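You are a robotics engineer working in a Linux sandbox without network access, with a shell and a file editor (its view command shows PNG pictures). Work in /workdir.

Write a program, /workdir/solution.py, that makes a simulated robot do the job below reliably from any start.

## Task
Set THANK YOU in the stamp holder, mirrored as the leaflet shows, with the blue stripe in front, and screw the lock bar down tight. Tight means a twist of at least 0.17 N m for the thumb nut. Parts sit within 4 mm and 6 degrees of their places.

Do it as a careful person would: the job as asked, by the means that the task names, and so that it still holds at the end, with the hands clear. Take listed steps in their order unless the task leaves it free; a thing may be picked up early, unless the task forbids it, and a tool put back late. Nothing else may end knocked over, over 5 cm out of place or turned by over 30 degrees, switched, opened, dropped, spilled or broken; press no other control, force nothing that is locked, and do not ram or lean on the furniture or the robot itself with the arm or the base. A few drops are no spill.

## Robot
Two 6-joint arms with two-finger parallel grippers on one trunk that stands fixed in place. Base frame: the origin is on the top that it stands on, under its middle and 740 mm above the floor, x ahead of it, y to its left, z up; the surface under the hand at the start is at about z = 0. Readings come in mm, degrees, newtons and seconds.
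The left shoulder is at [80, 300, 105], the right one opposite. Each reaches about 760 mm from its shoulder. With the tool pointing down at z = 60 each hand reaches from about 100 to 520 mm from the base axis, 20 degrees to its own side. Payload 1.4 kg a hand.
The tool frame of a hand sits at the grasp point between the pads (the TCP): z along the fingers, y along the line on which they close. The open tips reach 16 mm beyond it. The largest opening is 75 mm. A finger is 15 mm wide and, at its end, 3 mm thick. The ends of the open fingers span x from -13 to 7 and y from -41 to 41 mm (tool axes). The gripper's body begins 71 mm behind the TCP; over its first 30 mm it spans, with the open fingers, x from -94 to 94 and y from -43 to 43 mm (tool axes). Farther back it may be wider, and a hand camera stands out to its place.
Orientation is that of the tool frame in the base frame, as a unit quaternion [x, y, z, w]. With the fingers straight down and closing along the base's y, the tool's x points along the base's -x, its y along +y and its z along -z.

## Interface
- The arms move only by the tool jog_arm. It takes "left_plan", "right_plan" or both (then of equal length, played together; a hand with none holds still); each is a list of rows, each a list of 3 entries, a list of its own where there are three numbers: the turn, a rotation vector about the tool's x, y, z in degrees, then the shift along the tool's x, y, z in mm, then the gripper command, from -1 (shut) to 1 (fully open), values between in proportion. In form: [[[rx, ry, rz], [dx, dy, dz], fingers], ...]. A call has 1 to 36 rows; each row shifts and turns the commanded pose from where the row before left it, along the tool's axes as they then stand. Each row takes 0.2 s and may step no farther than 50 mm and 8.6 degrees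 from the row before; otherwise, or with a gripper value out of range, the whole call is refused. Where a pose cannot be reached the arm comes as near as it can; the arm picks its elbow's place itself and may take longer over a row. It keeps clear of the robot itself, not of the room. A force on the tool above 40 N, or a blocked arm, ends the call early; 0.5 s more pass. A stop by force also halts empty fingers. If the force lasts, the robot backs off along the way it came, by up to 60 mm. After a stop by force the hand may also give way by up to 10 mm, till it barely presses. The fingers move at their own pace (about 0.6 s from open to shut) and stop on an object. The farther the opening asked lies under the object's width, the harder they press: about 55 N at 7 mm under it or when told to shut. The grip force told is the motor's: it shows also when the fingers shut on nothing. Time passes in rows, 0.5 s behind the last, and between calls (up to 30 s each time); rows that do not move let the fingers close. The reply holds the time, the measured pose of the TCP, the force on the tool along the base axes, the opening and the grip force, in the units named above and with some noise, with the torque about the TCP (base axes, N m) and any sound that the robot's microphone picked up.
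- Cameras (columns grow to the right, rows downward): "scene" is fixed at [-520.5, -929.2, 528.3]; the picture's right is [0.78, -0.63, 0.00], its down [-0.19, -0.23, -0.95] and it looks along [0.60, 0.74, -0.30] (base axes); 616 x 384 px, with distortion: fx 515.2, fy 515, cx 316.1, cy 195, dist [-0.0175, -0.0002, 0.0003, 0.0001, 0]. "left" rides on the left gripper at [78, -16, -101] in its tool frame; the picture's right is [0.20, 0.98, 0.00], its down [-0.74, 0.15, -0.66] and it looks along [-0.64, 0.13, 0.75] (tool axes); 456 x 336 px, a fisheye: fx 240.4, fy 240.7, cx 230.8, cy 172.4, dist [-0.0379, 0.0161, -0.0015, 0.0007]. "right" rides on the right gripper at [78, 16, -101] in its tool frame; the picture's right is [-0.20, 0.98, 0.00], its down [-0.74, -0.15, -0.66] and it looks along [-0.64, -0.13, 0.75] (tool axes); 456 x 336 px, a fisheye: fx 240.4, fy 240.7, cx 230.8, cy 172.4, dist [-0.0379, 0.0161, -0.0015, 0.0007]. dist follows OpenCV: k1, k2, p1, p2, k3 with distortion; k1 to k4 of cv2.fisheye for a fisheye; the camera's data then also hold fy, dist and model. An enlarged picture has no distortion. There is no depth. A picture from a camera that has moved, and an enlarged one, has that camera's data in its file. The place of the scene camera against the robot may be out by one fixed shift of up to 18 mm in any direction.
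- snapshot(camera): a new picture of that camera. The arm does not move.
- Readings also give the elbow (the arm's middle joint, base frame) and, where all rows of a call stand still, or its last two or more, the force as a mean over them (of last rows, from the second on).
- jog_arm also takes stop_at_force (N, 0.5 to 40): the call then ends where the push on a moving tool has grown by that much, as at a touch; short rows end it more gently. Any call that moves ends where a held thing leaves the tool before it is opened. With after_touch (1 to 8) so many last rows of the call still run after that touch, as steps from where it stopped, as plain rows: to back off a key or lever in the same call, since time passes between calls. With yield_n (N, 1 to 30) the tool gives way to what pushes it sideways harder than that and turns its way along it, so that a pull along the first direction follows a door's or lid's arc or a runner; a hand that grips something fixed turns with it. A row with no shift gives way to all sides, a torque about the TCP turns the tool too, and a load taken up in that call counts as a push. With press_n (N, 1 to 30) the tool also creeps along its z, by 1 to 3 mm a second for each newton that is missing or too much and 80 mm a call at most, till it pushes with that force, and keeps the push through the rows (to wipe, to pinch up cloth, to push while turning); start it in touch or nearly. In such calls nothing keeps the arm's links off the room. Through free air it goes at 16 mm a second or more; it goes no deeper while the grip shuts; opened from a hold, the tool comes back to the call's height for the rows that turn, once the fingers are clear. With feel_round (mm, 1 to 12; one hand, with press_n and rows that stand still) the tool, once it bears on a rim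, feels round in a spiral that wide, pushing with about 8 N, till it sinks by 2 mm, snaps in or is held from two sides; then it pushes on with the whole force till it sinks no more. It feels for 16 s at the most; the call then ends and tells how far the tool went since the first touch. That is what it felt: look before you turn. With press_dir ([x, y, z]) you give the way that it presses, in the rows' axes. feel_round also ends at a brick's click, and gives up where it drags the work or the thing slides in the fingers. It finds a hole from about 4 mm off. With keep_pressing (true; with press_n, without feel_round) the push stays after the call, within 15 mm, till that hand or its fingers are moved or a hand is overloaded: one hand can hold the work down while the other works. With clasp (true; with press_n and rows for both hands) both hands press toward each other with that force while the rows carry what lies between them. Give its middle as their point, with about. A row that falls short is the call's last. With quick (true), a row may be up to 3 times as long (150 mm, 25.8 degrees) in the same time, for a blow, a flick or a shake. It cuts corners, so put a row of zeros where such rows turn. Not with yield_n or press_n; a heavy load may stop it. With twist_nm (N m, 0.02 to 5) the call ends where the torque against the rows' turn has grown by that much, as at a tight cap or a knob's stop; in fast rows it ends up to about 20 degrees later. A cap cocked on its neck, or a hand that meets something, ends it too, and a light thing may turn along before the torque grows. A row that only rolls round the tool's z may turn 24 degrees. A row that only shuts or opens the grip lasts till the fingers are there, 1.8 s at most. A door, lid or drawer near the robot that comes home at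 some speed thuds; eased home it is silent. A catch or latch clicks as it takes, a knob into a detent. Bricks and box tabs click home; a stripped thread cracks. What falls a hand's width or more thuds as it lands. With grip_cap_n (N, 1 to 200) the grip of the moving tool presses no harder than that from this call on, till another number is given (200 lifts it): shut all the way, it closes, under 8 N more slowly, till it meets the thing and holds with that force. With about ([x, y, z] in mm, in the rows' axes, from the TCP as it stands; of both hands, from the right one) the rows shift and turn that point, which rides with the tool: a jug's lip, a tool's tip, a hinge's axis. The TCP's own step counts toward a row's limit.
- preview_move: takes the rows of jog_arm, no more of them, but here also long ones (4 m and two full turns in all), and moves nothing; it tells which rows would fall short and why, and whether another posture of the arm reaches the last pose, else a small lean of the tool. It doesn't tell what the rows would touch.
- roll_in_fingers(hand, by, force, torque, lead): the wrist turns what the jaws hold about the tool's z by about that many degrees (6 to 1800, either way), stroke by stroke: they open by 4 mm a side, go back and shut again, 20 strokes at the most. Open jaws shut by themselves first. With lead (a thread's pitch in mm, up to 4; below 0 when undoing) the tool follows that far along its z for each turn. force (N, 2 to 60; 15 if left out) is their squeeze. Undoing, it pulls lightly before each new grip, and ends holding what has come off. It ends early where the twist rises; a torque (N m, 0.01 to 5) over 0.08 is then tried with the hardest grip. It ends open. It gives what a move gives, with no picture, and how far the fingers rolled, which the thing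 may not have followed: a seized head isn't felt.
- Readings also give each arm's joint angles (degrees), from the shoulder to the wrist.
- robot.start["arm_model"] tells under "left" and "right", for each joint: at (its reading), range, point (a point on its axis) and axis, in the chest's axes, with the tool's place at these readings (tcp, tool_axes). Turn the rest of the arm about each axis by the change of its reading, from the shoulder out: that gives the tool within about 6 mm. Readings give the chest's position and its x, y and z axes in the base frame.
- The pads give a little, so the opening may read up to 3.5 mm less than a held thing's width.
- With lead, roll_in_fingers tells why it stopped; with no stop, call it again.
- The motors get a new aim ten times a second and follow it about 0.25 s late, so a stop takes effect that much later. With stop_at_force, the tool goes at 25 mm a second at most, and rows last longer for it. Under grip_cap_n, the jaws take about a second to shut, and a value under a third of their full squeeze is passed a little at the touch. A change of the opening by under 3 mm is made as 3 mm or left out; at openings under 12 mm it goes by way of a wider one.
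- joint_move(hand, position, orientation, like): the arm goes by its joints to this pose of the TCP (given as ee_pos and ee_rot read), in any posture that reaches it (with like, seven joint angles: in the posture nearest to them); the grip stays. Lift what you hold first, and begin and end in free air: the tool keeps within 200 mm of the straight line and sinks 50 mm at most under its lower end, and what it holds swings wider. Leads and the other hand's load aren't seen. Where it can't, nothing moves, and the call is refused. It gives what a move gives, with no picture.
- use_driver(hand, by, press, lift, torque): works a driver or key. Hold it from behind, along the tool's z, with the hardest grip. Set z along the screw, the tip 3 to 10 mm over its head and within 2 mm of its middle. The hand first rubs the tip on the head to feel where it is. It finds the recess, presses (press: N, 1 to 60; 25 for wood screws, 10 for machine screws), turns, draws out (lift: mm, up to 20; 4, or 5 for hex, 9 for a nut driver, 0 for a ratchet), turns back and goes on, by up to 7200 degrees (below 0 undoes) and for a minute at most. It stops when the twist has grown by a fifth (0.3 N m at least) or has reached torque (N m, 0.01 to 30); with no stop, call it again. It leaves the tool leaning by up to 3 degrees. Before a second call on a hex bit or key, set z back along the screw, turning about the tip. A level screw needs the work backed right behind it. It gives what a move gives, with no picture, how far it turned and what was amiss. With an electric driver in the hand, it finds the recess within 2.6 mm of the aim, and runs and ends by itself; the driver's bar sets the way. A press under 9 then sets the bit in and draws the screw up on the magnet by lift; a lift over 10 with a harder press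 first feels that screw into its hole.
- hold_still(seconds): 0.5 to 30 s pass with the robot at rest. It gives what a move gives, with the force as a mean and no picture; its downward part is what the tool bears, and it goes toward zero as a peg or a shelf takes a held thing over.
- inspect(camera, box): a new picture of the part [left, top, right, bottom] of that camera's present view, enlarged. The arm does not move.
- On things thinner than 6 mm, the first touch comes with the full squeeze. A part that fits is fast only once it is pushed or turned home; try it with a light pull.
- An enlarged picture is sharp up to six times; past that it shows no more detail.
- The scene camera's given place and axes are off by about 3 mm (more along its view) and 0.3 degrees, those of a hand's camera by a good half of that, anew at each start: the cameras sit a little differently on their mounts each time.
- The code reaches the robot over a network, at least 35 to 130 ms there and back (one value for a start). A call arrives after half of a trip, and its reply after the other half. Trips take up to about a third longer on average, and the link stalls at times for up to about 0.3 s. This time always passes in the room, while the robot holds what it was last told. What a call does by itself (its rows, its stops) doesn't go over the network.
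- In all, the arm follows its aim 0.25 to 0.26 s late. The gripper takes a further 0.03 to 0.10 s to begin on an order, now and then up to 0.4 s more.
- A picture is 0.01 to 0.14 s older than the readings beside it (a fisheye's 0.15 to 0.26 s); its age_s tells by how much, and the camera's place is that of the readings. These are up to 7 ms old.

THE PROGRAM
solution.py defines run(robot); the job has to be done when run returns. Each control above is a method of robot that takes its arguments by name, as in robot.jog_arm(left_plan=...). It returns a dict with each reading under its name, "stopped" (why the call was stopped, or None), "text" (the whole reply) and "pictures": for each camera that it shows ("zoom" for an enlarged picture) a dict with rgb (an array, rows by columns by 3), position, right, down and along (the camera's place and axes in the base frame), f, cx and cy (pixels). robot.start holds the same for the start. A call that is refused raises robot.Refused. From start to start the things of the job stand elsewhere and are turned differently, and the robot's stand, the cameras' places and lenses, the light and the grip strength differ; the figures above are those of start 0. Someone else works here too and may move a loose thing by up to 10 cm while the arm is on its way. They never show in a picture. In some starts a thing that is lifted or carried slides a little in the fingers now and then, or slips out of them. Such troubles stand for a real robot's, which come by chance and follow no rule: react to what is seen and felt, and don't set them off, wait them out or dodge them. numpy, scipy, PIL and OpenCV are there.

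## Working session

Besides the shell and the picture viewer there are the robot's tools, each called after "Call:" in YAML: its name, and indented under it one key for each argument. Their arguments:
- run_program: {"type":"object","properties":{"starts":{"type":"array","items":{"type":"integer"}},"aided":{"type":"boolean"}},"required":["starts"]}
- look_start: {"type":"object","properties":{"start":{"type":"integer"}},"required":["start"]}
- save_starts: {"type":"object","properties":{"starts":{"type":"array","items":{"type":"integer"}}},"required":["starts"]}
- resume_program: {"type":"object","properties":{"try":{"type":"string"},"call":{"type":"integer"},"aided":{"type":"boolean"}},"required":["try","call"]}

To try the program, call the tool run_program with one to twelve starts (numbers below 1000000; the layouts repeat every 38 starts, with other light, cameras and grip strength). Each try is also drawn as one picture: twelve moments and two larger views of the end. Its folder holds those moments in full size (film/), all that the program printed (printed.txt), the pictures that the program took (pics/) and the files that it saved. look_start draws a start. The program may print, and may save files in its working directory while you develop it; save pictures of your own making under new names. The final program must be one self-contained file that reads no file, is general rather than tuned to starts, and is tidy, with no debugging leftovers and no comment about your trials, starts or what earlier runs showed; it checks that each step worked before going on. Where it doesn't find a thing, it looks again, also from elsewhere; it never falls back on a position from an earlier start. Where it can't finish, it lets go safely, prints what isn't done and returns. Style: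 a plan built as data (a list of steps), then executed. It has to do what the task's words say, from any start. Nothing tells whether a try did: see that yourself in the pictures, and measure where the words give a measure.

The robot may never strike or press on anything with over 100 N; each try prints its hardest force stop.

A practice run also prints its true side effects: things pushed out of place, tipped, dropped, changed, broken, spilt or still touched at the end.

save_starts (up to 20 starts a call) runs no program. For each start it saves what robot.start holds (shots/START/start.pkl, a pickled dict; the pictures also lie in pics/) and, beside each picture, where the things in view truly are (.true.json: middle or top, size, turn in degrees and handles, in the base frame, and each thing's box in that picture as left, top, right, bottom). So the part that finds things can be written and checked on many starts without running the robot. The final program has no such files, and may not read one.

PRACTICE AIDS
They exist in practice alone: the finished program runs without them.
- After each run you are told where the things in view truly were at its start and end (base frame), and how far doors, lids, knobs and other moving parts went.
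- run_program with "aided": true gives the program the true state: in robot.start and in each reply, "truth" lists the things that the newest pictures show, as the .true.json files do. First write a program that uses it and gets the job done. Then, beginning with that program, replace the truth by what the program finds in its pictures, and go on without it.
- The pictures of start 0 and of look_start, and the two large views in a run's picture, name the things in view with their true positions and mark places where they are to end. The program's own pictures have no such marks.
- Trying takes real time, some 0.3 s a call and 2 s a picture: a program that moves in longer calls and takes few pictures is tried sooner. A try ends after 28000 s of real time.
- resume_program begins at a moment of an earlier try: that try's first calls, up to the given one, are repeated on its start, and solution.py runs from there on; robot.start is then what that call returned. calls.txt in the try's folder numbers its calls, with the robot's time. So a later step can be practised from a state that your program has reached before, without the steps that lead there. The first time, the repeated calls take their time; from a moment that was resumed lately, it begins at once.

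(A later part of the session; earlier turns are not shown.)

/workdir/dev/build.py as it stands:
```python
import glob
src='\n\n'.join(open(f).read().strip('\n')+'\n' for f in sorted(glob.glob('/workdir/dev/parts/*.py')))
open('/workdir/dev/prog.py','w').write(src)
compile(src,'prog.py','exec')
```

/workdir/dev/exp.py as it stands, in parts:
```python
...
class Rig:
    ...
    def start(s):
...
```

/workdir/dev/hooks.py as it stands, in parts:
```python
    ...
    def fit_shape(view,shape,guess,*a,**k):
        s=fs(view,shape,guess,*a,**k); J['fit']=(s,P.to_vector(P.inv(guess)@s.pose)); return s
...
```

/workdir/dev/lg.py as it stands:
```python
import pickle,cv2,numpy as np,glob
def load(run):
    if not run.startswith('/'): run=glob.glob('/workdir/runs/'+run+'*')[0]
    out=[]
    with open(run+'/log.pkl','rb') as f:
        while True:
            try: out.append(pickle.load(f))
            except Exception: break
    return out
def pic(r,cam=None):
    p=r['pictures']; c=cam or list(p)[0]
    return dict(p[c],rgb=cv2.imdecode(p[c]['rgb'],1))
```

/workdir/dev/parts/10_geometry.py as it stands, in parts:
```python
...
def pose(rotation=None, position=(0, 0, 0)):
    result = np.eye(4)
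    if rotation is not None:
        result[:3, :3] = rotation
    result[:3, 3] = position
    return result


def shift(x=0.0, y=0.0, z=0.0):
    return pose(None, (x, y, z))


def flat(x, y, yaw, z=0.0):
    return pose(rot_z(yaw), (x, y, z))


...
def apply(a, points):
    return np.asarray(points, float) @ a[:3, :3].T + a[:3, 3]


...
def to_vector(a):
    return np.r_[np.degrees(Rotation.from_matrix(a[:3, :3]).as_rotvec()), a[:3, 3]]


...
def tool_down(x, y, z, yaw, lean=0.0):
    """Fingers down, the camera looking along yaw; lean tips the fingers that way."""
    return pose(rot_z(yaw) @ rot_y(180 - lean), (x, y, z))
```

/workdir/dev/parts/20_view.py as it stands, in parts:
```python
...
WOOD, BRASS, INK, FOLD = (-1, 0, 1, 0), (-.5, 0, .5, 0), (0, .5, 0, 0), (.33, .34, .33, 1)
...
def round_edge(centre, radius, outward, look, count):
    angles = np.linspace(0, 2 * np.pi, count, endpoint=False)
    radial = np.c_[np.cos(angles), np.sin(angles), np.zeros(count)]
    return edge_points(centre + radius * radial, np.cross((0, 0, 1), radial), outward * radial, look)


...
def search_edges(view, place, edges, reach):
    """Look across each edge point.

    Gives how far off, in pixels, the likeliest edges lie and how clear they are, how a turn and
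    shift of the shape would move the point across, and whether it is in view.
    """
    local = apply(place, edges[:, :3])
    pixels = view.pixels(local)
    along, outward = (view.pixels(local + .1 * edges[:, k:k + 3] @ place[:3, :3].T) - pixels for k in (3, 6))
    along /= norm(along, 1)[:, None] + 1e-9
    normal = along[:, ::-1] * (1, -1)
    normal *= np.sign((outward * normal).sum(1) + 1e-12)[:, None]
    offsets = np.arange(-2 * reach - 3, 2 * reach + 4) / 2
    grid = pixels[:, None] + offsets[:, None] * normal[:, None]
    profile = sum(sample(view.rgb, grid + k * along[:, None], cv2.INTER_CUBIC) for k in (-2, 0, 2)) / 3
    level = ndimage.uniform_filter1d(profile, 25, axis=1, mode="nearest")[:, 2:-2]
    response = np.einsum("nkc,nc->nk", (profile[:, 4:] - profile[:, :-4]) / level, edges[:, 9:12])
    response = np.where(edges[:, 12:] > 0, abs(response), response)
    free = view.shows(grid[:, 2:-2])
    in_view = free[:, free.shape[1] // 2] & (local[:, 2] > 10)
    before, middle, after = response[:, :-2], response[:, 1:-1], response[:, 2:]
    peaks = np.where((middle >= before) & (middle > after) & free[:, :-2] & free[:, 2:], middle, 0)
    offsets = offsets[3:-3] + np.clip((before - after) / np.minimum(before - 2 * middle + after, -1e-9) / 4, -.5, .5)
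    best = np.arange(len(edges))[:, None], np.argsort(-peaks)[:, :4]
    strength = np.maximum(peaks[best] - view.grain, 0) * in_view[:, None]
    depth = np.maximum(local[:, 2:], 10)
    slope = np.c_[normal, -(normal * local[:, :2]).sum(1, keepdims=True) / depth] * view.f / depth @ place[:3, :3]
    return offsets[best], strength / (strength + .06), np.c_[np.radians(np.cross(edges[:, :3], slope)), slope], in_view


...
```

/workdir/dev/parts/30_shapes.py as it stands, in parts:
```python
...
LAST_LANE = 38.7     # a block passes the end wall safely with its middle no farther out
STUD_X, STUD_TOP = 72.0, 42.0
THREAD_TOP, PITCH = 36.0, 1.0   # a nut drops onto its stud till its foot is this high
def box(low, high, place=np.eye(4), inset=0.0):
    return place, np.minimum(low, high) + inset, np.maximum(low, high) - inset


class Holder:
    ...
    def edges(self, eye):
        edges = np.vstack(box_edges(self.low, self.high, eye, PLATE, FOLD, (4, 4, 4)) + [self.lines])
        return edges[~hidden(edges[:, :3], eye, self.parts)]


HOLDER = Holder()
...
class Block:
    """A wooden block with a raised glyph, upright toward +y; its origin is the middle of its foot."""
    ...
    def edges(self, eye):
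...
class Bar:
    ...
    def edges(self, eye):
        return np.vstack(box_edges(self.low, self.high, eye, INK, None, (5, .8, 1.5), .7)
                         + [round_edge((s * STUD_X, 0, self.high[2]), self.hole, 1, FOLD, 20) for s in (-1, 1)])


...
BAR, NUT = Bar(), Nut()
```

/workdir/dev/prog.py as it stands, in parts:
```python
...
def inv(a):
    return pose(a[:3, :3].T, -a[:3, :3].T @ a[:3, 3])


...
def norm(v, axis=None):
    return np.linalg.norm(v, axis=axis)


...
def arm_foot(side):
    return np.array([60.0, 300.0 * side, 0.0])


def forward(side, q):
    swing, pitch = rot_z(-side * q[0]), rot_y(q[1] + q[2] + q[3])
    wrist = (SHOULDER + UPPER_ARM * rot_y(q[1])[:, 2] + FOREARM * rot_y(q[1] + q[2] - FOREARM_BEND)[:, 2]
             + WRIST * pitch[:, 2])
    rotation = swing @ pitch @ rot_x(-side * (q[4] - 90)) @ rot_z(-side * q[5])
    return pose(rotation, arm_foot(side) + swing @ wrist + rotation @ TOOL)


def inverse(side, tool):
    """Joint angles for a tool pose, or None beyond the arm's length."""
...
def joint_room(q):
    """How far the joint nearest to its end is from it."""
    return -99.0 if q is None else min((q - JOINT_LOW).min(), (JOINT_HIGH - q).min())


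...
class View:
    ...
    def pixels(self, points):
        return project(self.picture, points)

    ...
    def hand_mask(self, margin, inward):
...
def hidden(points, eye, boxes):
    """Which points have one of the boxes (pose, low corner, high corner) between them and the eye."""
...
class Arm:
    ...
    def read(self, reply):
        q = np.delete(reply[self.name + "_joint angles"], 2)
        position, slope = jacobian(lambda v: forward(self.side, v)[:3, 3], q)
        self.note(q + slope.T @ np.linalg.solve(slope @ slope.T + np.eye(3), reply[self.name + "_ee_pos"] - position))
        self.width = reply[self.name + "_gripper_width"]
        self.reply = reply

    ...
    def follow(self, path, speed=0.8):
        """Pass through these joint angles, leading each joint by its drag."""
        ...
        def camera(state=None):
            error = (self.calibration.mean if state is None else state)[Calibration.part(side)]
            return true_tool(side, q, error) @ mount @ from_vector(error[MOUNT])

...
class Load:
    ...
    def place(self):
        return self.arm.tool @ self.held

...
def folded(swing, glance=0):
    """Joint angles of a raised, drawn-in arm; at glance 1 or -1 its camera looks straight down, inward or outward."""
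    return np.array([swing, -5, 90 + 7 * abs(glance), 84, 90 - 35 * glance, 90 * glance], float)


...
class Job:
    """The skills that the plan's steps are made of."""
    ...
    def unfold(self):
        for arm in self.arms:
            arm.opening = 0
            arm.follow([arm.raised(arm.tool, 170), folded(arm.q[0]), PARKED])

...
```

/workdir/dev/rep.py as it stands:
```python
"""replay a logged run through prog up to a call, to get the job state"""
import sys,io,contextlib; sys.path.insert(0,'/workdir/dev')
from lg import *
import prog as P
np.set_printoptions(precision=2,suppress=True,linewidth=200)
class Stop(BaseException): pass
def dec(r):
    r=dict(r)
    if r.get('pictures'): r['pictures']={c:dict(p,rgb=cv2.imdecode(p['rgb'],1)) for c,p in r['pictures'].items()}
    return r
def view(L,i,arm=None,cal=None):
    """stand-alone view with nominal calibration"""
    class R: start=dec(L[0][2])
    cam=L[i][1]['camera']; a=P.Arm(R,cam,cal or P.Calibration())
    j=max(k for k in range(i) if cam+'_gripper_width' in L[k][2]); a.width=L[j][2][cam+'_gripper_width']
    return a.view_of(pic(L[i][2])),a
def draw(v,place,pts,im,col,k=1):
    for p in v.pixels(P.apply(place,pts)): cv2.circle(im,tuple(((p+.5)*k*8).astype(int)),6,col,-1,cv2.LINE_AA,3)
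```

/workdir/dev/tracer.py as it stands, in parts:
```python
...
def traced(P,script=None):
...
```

View /tmp/a.png

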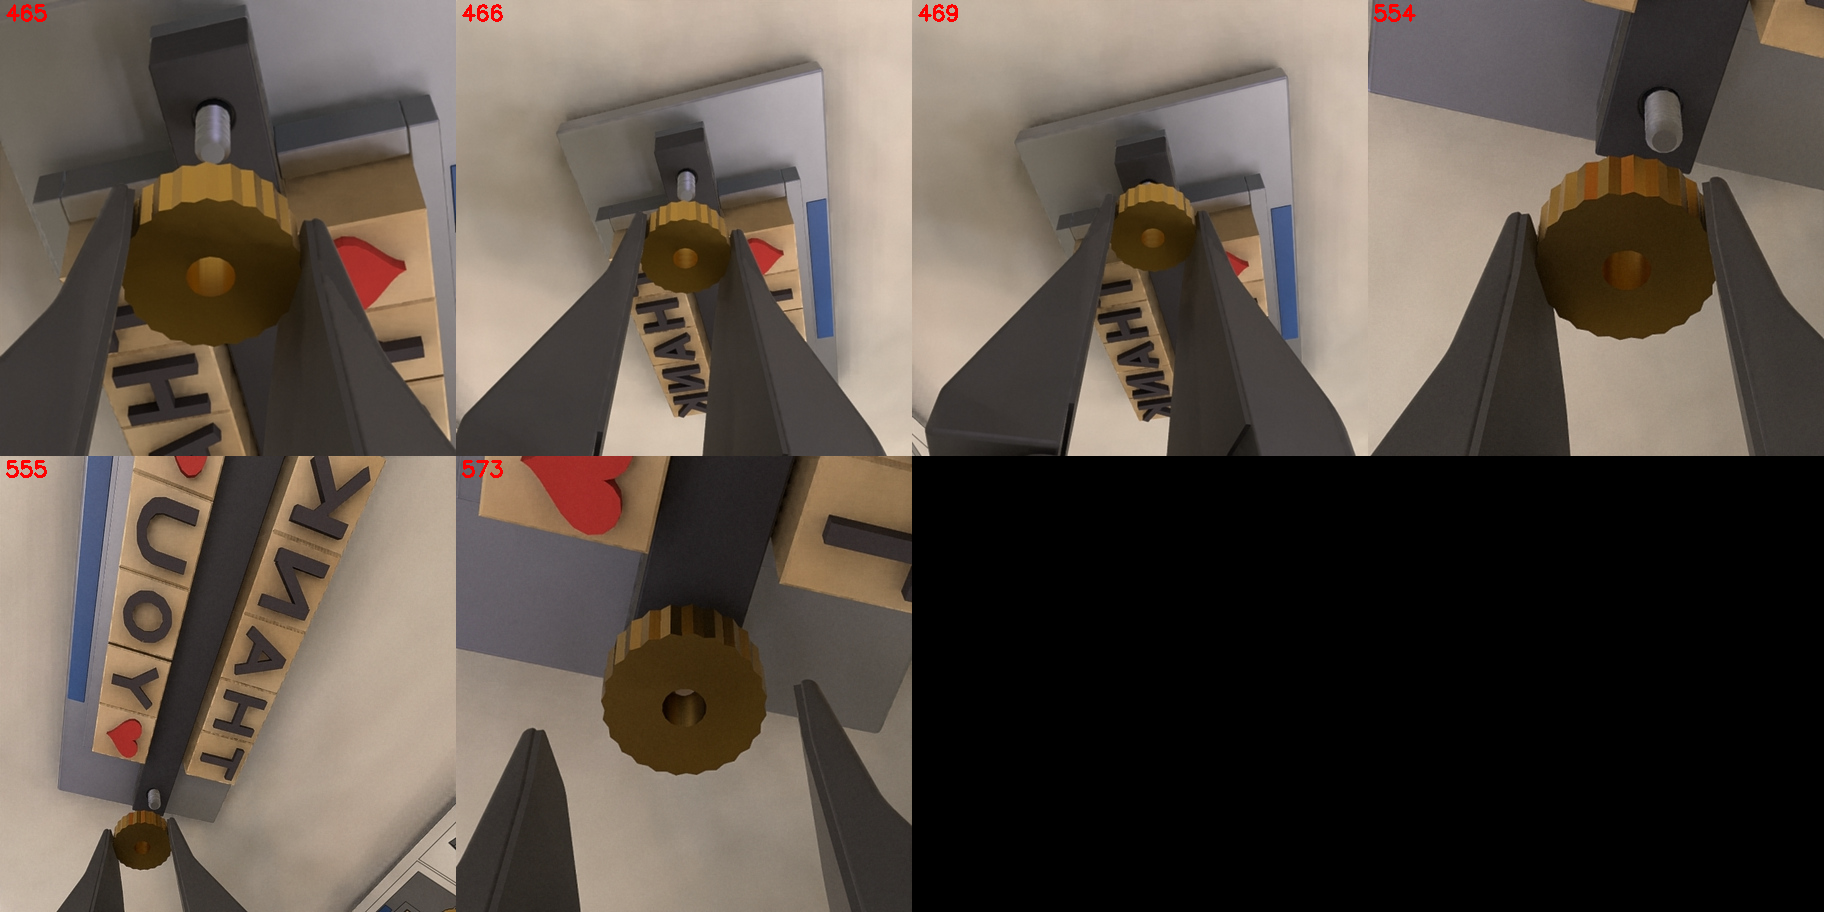

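```bash
cd /workdir; cat > dev/e1.py <<'E'
from rep import *
L=load('027_start9')
ims=[]
for i in (114,116,118,122,124,126):
    v,a=view(L,i)
    H=P.flat(261,19,-97)@P.shift(y=3.5)
    s=P.fit_shape(v,P.HOLDER,P.inv(v.camera())@H,25,(5,5,5,15,15,15),starts=6)
    s=P.fit_shape(v,P.HOLDER,s.pose,2,(1,1,1,2,2,2),starts=2)
    print(i,s.score,s.shown)
    k=4; im=cv2.resize(v.picture['rgb'][...,::-1],None,fx=k,fy=k,interpolation=cv2.INTER_CUBIC)
    t=np.linspace(0,6.28,16)
    for sx in(-1,1):
        for X,col in((70,(0,255,0)),(72,(0,0,255))):
            for z in (42,P.RIB_TOP): draw(v,s.pose,np.c_[sx*X+3*np.cos(t),3*np.sin(t),t*0+z],im,col,k)
        c=(v.pixels(P.apply(s.pose,[sx*70,0,30]))*k).astype(int)
        big=np.pad(im,((400,400),(400,400),(0,0)))
        ims.append(big[c[1]+250:c[1]+550,c[0]+250:c[0]+550])
cv2.imwrite('/tmp/a.png',np.vstack([np.hstack(ims[i:i+4]) for i in range(0,12,4)]))
E
cd dev; python e1.py
```

```text
114 0.5443654735945138 0.9720812182741116
116 0.550617388358802 0.945
118 0.5710248854952401 0.9718670076726342
122 0.6306657738994124 0.9822784810126582
124 0.6721302213778516 0.9256410256410257
126 0.3401414593950542 0.8833746898263027
```

View /tmp/a.png

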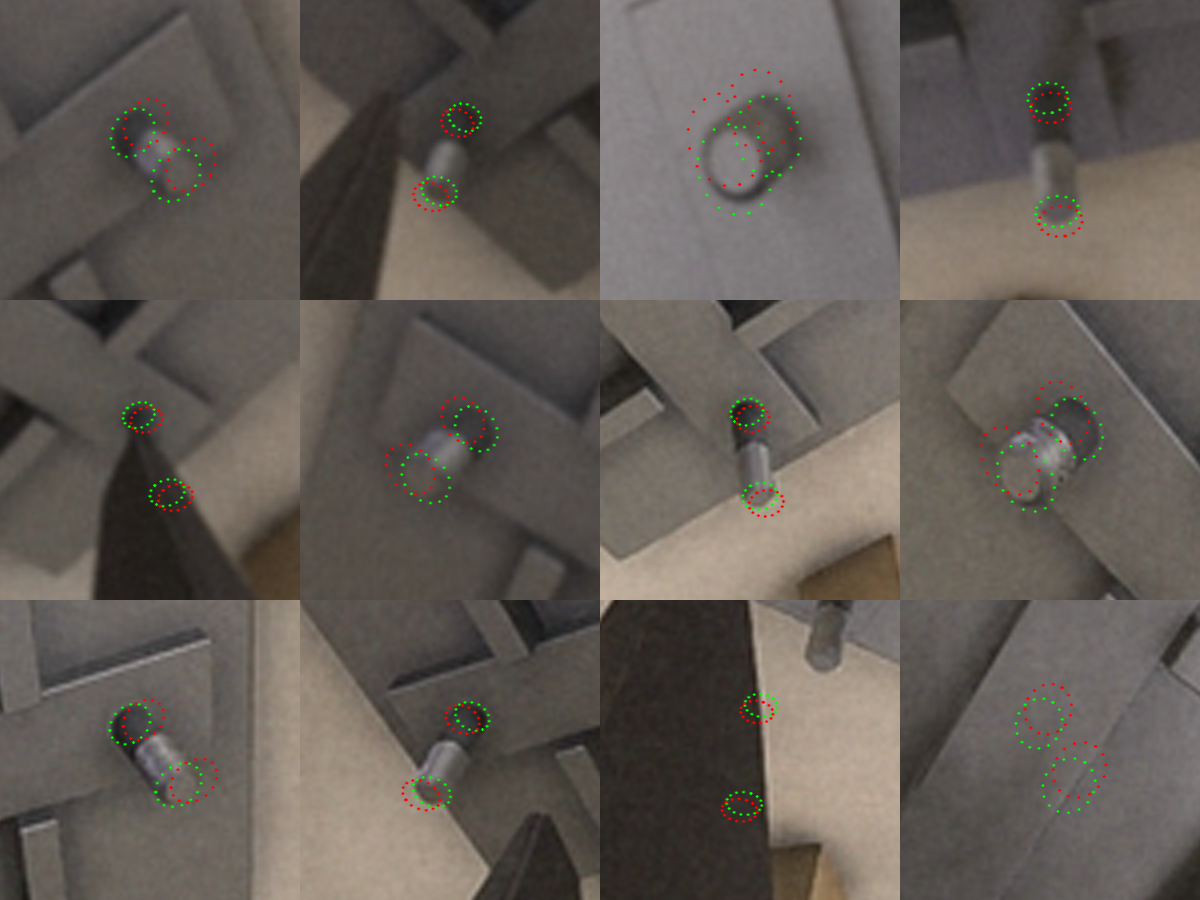

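```bash
cd /workdir; sed -i 's/STUD_X, STUD_TOP = 72.0, 42.0/STUD_X, STUD_TOP = 70.0, 42.0/' dev/parts/30_shapes.py; python dev/build.py; sed -n '/put the lock bar on/,/put the right nut/p' runs/028_start17/out.txt | cut -c1-130; cat > dev/e2.py <<'E'
from rep import *
L=load('028_start17')
ims=[]
H=P.flat(340,32,-92)@P.shift(y=3.5)
fit=[P.box(P.Block.low,P.Block.high,P.shift(x,y,12),.3) for x in(-39,-19,1,21,41) for y in(-21.5,21.5)]
for i in (466,469,555):
    v,a=view(L,i)
    g=P.inv(v.camera())@H
    s=P.fit_shape(v,P.HOLDER,g,25,(5,5,5,15,15,15),[(g@p,l,h) for p,l,h in fit],starts=10)
    cov=[(s.pose@p,l,h) for p,l,h in fit+[P.box(P.BAR.low,P.BAR.high,P.shift(z=P.RIB_TOP),.3)]]
    s=P.fit_shape(v,P.HOLDER,s.pose,3,(2,2,2,4,4,4),cov,starts=3)
    print(i,s.score,s.shown,np.sqrt(np.diag(s.cov)))
    k=1.5; im=cv2.resize(v.picture['rgb'][...,::-1],None,fx=k,fy=k,interpolation=cv2.INTER_CUBIC)
    e=P.HOLDER.edges(P.inv(s.pose)[:3,3]); e=e[~P.hidden(P.apply(s.pose,e[:,:3]),np.zeros(3),cov)]
    draw(v,s.pose,e[:,:3],im,(0,255,0),k); ims.append(im)
cv2.imwrite('/tmp/a.png',np.hstack(ims))
E
cd dev; python e2.py
```

```text
 413  848 ===== put the lock bar on
 413  848 move bar right turn 180 lean 30 (466 -13 -124) -> (346 34 -91) effort 3.7 last
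 422  863   measure 0.64 0.69 s1.3 [ 2.4  0.1 -0.1  2.9  0.4 -1.2]
 425  876  took w16.6 [-0.2  0.  -0.   0.5 -0.  -0.5]
 428  885   load 0.44 0.64 s0.0 [ 2.3  0.7  0.2 -2.6  0.8 -2.8] [ 0.   0.2  0.2 -0.   0.5 -1.2]
 429  885   holder 0.45 0.51 s1.8 [ 0.  -0.3 -0.1  0.8 -0.5  0.3]
 430  889   at [-0.5 -0.7 -0.4  1.8  0.4 47.2]
 431  889   load 0.45 0.64 s0.0 [-0.9  1.6  0.6 -0.5  0.1 -2.2] [ 0.   1.7  0.6  0.1  0.5 -3. ]
 432  889   holder 0.51 0.55 s1.6 [ 0.1 -0.1 -0.1  0.9 -0.2  0.3]
 433  893   at [ 0.1 -0.4  0.1  1.1 -0.7 43.2]
   #437 jog_arm: the right tool went since the first touch: [1.1, 0.7, -2.5]
 437  922   at [ 1.4  2.9  0.3 -1.7  4.8 34. ]
 439  926   at [ 0.4  1.3  0.3 -3.2  0.8 39.3]
 440  928   at [ 0.2  0.6  0.1 -0.2  0.5 41.4]
 441  931   at [-0.1 -0.3 -0.1  0.6 -1.1 46.1]
 442  931   load 0.46 0.65 s0.0 [ 0.3  0.5 -0.1 -1.4  0.4 -1.4] [ 0.   1.9  0.6 -0.4  0.7 -3.6]
 443  931   holder 0.49 0.54 s1.4 [ 0.2 -0.2 -0.1  0.1 -0.1  0.3]
 444  935   at [ 0.  -0.4 -0.1  0.7 -0.9 41.8]
 445  939   at [-0.2 -0.3 -0.3  1.9 -0.  41.8]
 446  942   at [-0.1 -0.3 -0.2  1.3 -0.6 42. ]
 447  946   at [-0.  -0.4 -0.2  1.5 -0.2 41.7]
   #448 jog_arm: the right tool went since the first touch: [1.0, 0.9, -2.0]
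 448  965   at [ 2.   2.4  0.7 -2.2  4.8 33.5]
 450  968   at [ 0.6  0.4  0.1 -1.4  1.1 35.9]
 453  972  height 0.49 0.47 s0.0 [ 2.  -0.9 -0.  -1.6  0.8  0.3] 18.181298520018075 TRUE bar[-0 0 24 y0 t0]
 453  972 ===== put the right nut on
466 0.39741433116969854 0.41202672605790647 [0.48 0.72 0.19 0.39 0.23 0.84]
469 0.4075833214039511 0.3638392857142857 [0.37 0.35 0.15 0.33 0.18 0.44]
555 0.5324837941648518 0.3469879518072289 [0.42 0.69 0.16 0.39 0.2  1.06]
```

View /tmp/a.png

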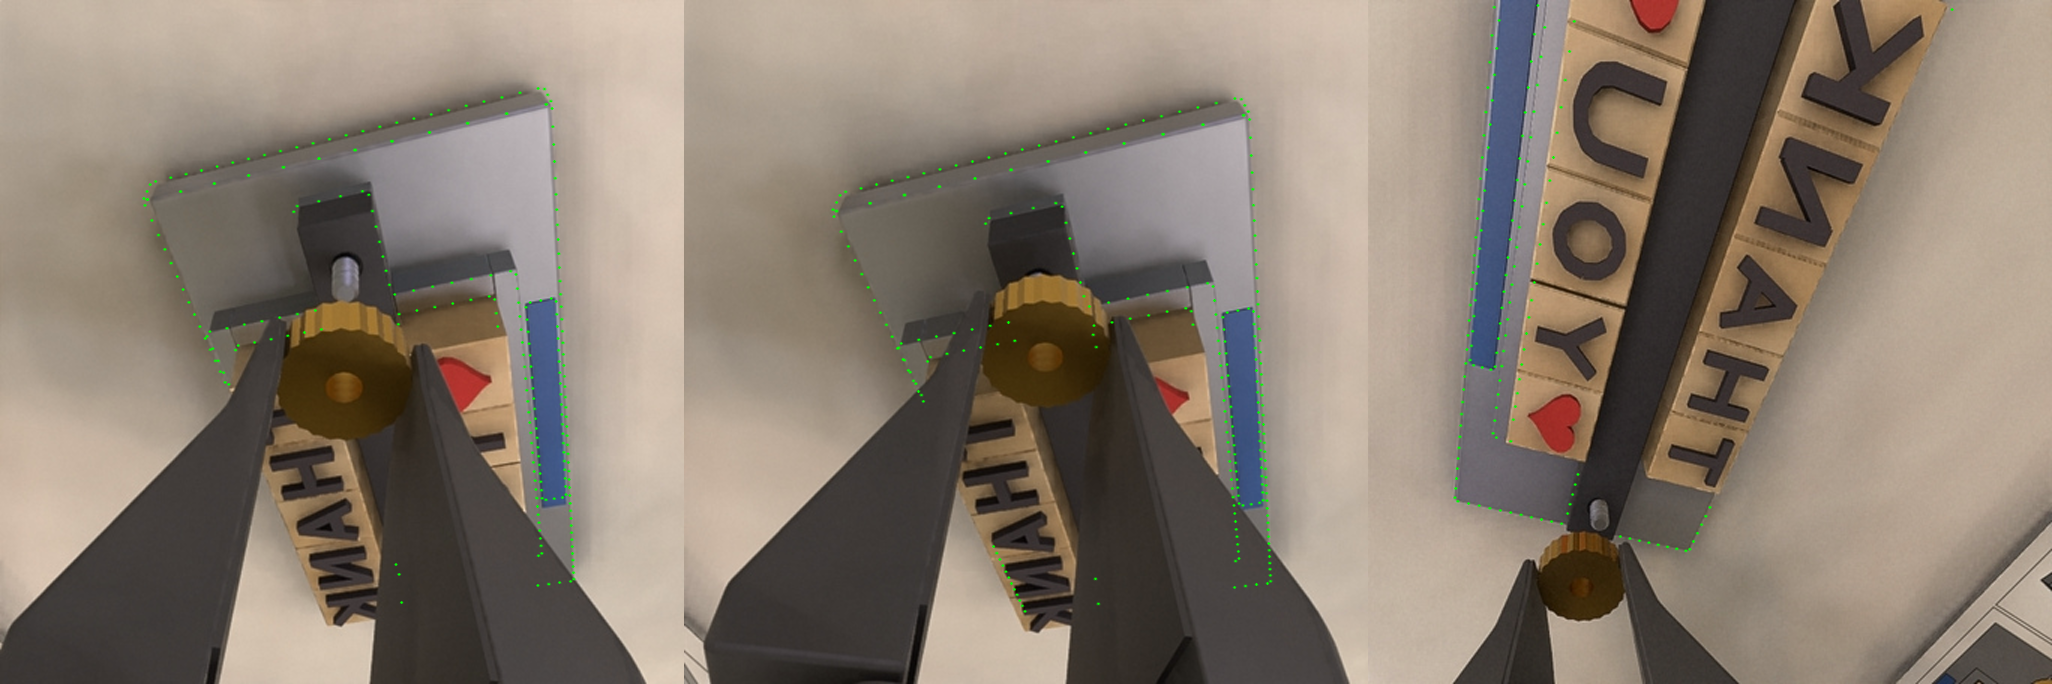

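```bash
cd /workdir; cat > dev/e3.py <<'E'
from rep import *
ims=[]
for run,i,j in (('028_start17',422,None),('028_start17',428,30),('028_start17',431,30),('028_start17',453,None)):
    L=load(run); v,a=view(L,i)
    if j:
        held=P.inv(P.tool_down(0,0,12,180,j)@P.PAD); g=P.inv(a.camera_on_tool)@held
        fingers=[P.box((-20,sd*(a.width/2-.4),-30),(8,sd*(a.width/2+9),16.5),v.tool) for sd in(-1,1)]; v.hand=v.hand_mask(0,-3)
        s=P.fit_shape(v,P.BAR,g,5,(1.5,4,1.5,3,2,3),fingers,starts=6)
    else:
        g=P.inv(v.camera())@(P.flat(466,-16,-125) if i==422 else P.flat(344,32,-92,18))
        s=P.fit_shape(v,P.BAR,g,20,(4,4,4,15,15,15),starts=12)
    print(i,s.score,s.shown,P.to_vector(P.inv(g)@s.pose),np.sqrt(np.diag(s.cov)))
    k=2; im=cv2.resize(v.picture['rgb'][...,::-1],None,fx=k,fy=k,interpolation=cv2.INTER_CUBIC)
    e=P.BAR.edges(P.inv(s.pose)[:3,3])
    draw(v,s.pose,e[:,:3],im,(0,255,0),k); ims.append(im)
cv2.imwrite('/tmp/a.png',np.vstack([np.hstack(ims[:2]),np.hstack(ims[2:])]))
E
cd dev; python e3.py
```

```text
422 0.7201507555866569 0.6604938271604939 [ 1.74 -2.73  3.18  7.2   7.33 -7.11] [3.03 1.01 0.21 1.44 0.4  1.21]
428 0.42624879956838013 0.6728395061728395 [ 1.67  0.43  0.03 -4.57  1.64 -3.19] [3.22 1.05 0.24 1.88 0.28 1.09]
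431 0.37106792307631814 0.6666666666666666 [ 1.34  0.47  0.08 -4.51  1.57 -3.24] [3.15 1.05 0.25 1.82 0.28 1.07]
453 0.39509266118832176 0.7901234567901234 [ -0.16  -4.48   3.19  -6.47   5.75 -11.84] [3.16 1.2  0.25 1.94 0.3  1.76]
```

View /tmp/a.png

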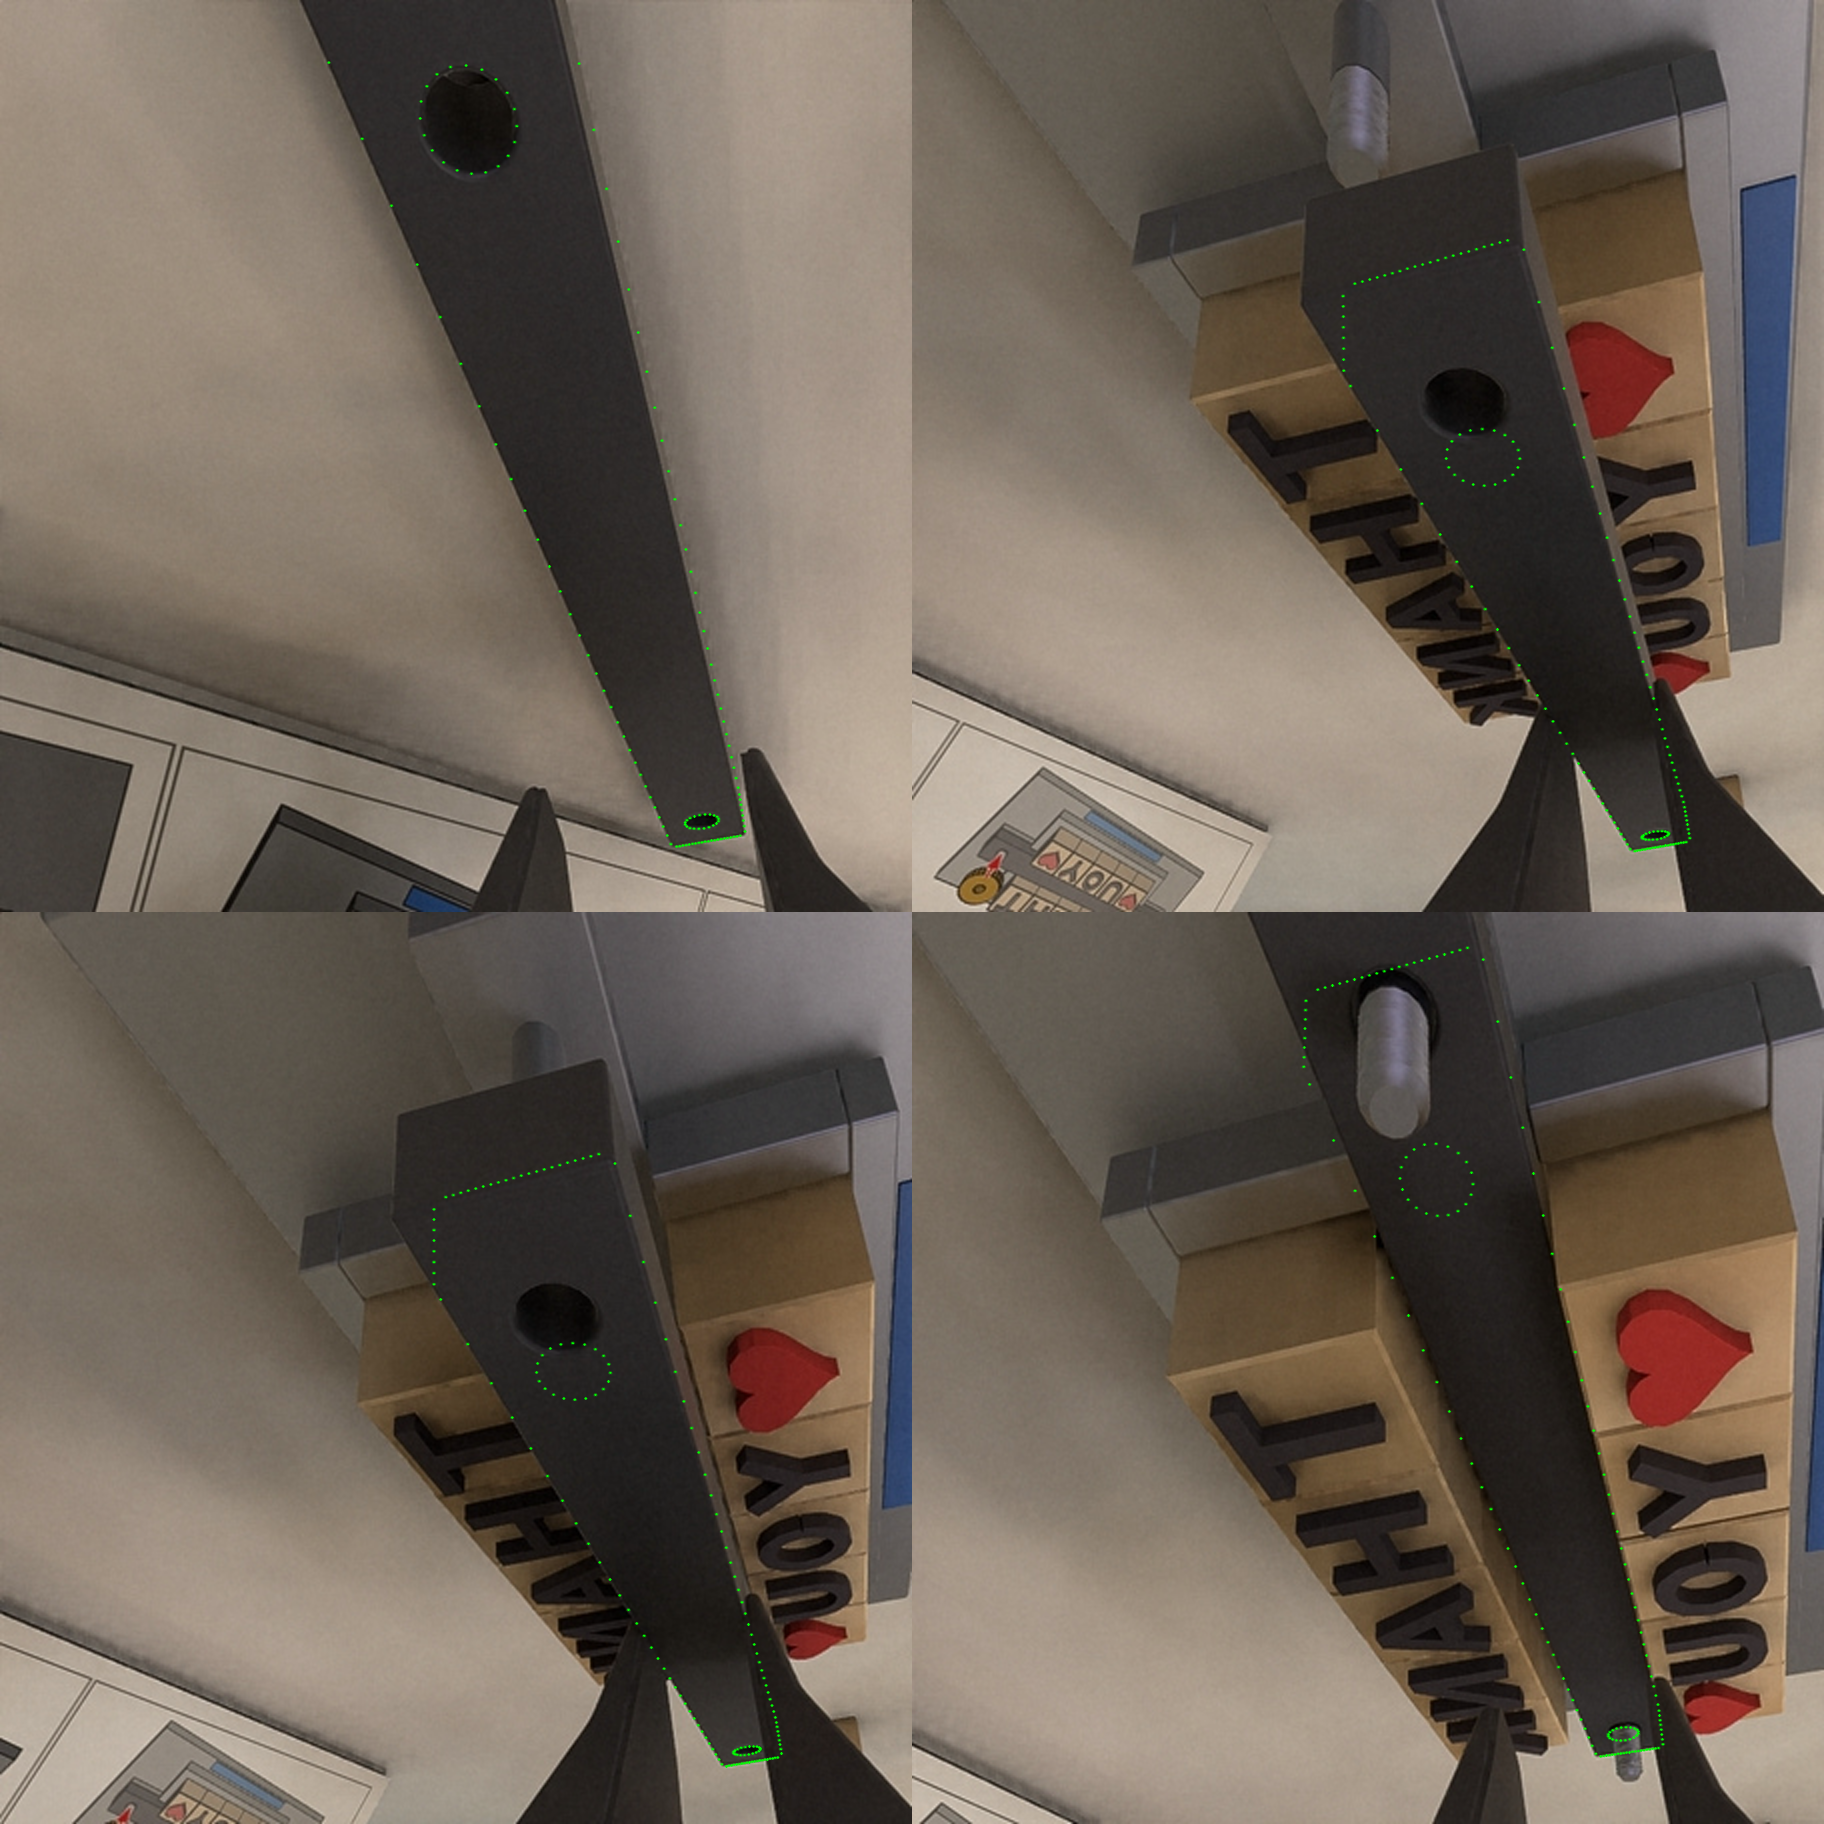

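```bash
cd /workdir; python - <<'E'
import re
p='dev/parts/20_view.py'; s=open(p).read()
s=s.replace('''    Gives how far off, in pixels, the likeliest edges lie and how clear they are, how a turn and
    shift of the shape would move the point across, and whether it is in view.
    """
    local = apply(place, edges[:, :3])
''','''    Gives how far off the likeliest edges lie and how clear they are, how a turn and shift of the
    shape would move the point across, and whether it is in view. Offsets count in pixels at the
    depth of the shape's origin.
    """
    local = apply(place, edges[:, :3])
    depth = np.maximum(local[:, 2:], 10)
    stride = np.clip(place[2, 3] / depth, .7, 2.5)
''')
s=s.replace("grid = pixels[:, None] + offsets[:, None] * normal[:, None]","grid = pixels[:, None] + offsets[:, None] * (stride * normal)[:, None]")
s=s.replace('''    depth = np.maximum(local[:, 2:], 10)
    slope = np.c_[normal, -(normal * local[:, :2]).sum(1, keepdims=True) / depth] * view.f / depth @ place[:3, :3]
''','''    slope = np.c_[normal, -(normal * local[:, :2]).sum(1, keepdims=True) / depth] * view.f / depth / stride @ place[:3, :3]
''')
open(p,'w').write(s)
p='dev/parts/30_shapes.py'; s=open(p).read()
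s=s.replace("round_edge((s * STUD_X, 0, self.high[2]), self.hole, 1, FOLD, 20) for s in (-1, 1)])","round_edge((s * STUD_X, 0, self.high[2]), self.hole, 1, INK, 32) for s in (-1, 1)])")
open(p,'w').write(s)
E
python dev/build.py; cd dev; python e3.py; cp /tmp/a.png /tmp/b.png; python e2.py; python - <<'E'
import cv2,numpy as np
a=cv2.imread('/tmp/a.png'); b=cv2.imread('/tmp/b.png'); b=np.hstack([b[:912],b[912:]])[:,912:]
b=cv2.resize(b,(a.shape[1],a.shape[0]),interpolation=cv2.INTER_AREA); cv2.imwrite('/tmp/a.png',np.vstack([a,b]))
E
```

```text
422 0.6416981118968009 0.7204301075268817 [ 4.75 -2.13  3.34  5.87  8.12 -8.32] [2.59 1.04 0.21 1.51 0.2  1.33]
428 0.5546501026565075 0.6774193548387096 [-0.02  0.57 -0.05  4.07  0.16 -0.77] [2.79 1.01 0.22 1.48 0.35 0.9 ]
431 0.5674305526041964 0.6720430107526881 [ 0.02  0.56 -0.05  4.04  0.07 -0.81] [2.74 1.01 0.22 1.48 0.34 0.9 ]
453 0.48671938087358946 0.6075268817204301 [ 7.62 -4.07  3.51 10.54  6.09 -3.6 ] [2.65 1.13 0.21 1.66 0.18 1.61]
466 0.43339146176304094 0.44320712694877507 [0.42 0.35 0.15 0.36 0.17 0.44]
469 0.4290515388523322 0.3482142857142857 [0.63 0.84 0.25 0.44 0.3  1.03]
555 0.5398996327753323 0.3469879518072289 [0.39 0.88 0.17 0.37 0.22 1.36]
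```

View /tmp/a.png

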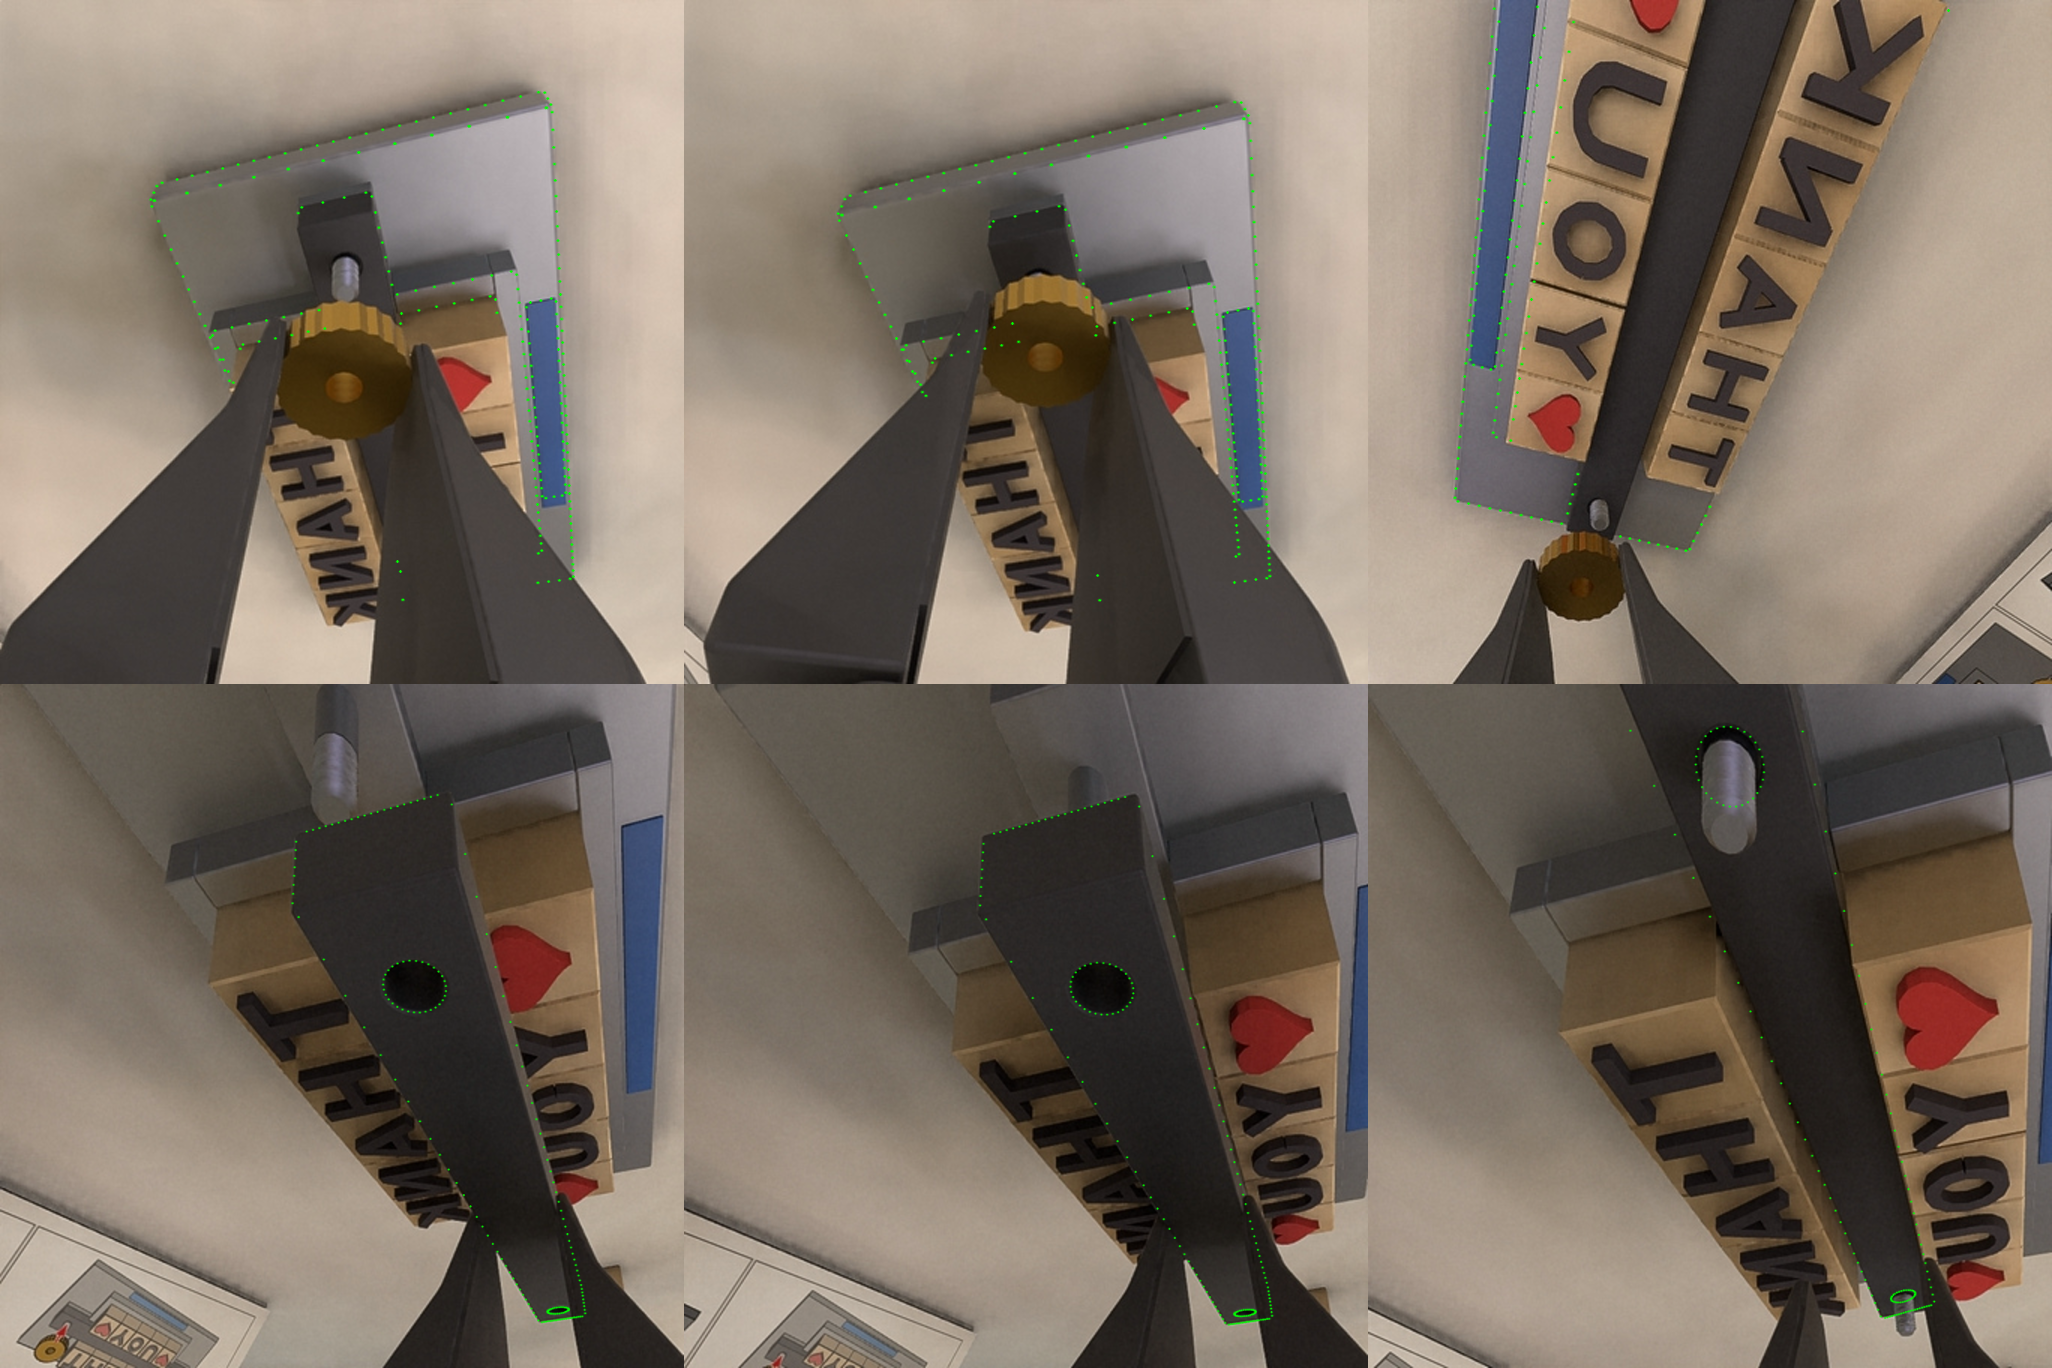

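```bash
cd /workdir; cat > dev/x_body.py <<'E'
import numpy as np,pickle,re
import prog as P
def script(R):
    job=P.Job(R); job.unfold(); rng=np.random.default_rng(int(abs(R.start['left_ee_pos'][2])*10)); data=[]
    for arm in job.arms:
        arm.opening=36; arm.follow([P.folded(35)])
        for n in range(260):
            while True:
                T=P.tool_down(rng.uniform(0,200),arm.side*rng.uniform(-260,260),rng.uniform(15,110),rng.uniform(-180,180),rng.choice([-20,-10,0,0,10,10,20,30]))
                q=P.inverse(arm.side,T)
                if P.joint_room(q)>3: break
            V=T.copy(); d=T[:2,3]-P.arm_foot(arm.side)[:2]; az=np.degrees(np.arctan2(d[1],d[0]))
            q0=P.inverse(arm.side,arm.aim); q1=q.copy(); q1[0]=min(q[0],25)
            if P.norm(d)<260:
                V[:2,3]=P.arm_foot(arm.side)[:2]+d/P.norm(d)*280; qq=P.inverse(arm.side,V)
                if P.joint_room(qq)<2: continue
                q1=qq; q1[0]=min(q[0],25)
            qs=list(np.linspace(q0,q1,7)[1:])+list(np.linspace(q1,q,31)[1:])
            rows=[];a=arm.aim
            for k in qs:
                b=P.forward(arm.side,k); v=P.to_vector(P.inv(a)@b); rows.append([v[:3].tolist(),v[3:].tolist(),-0.04]); a=b
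            try: r=R.r.preview_move(**{arm.name+'_plan':rows})
            except R.Refused as e: print(e); continue
            data.append((arm.side,np.array(qs),r['text']))
        arm.follow([P.PARKED])
    pickle.dump(data,open('body.pkl','wb')); print('ok')
E
cat > solution.py <<'E'
import sys; sys.path.insert(0,'/workdir/dev')
import prog, tracer, x_body
run=tracer.traced(prog,x_body.script)
E
```

```text
(no output)
```

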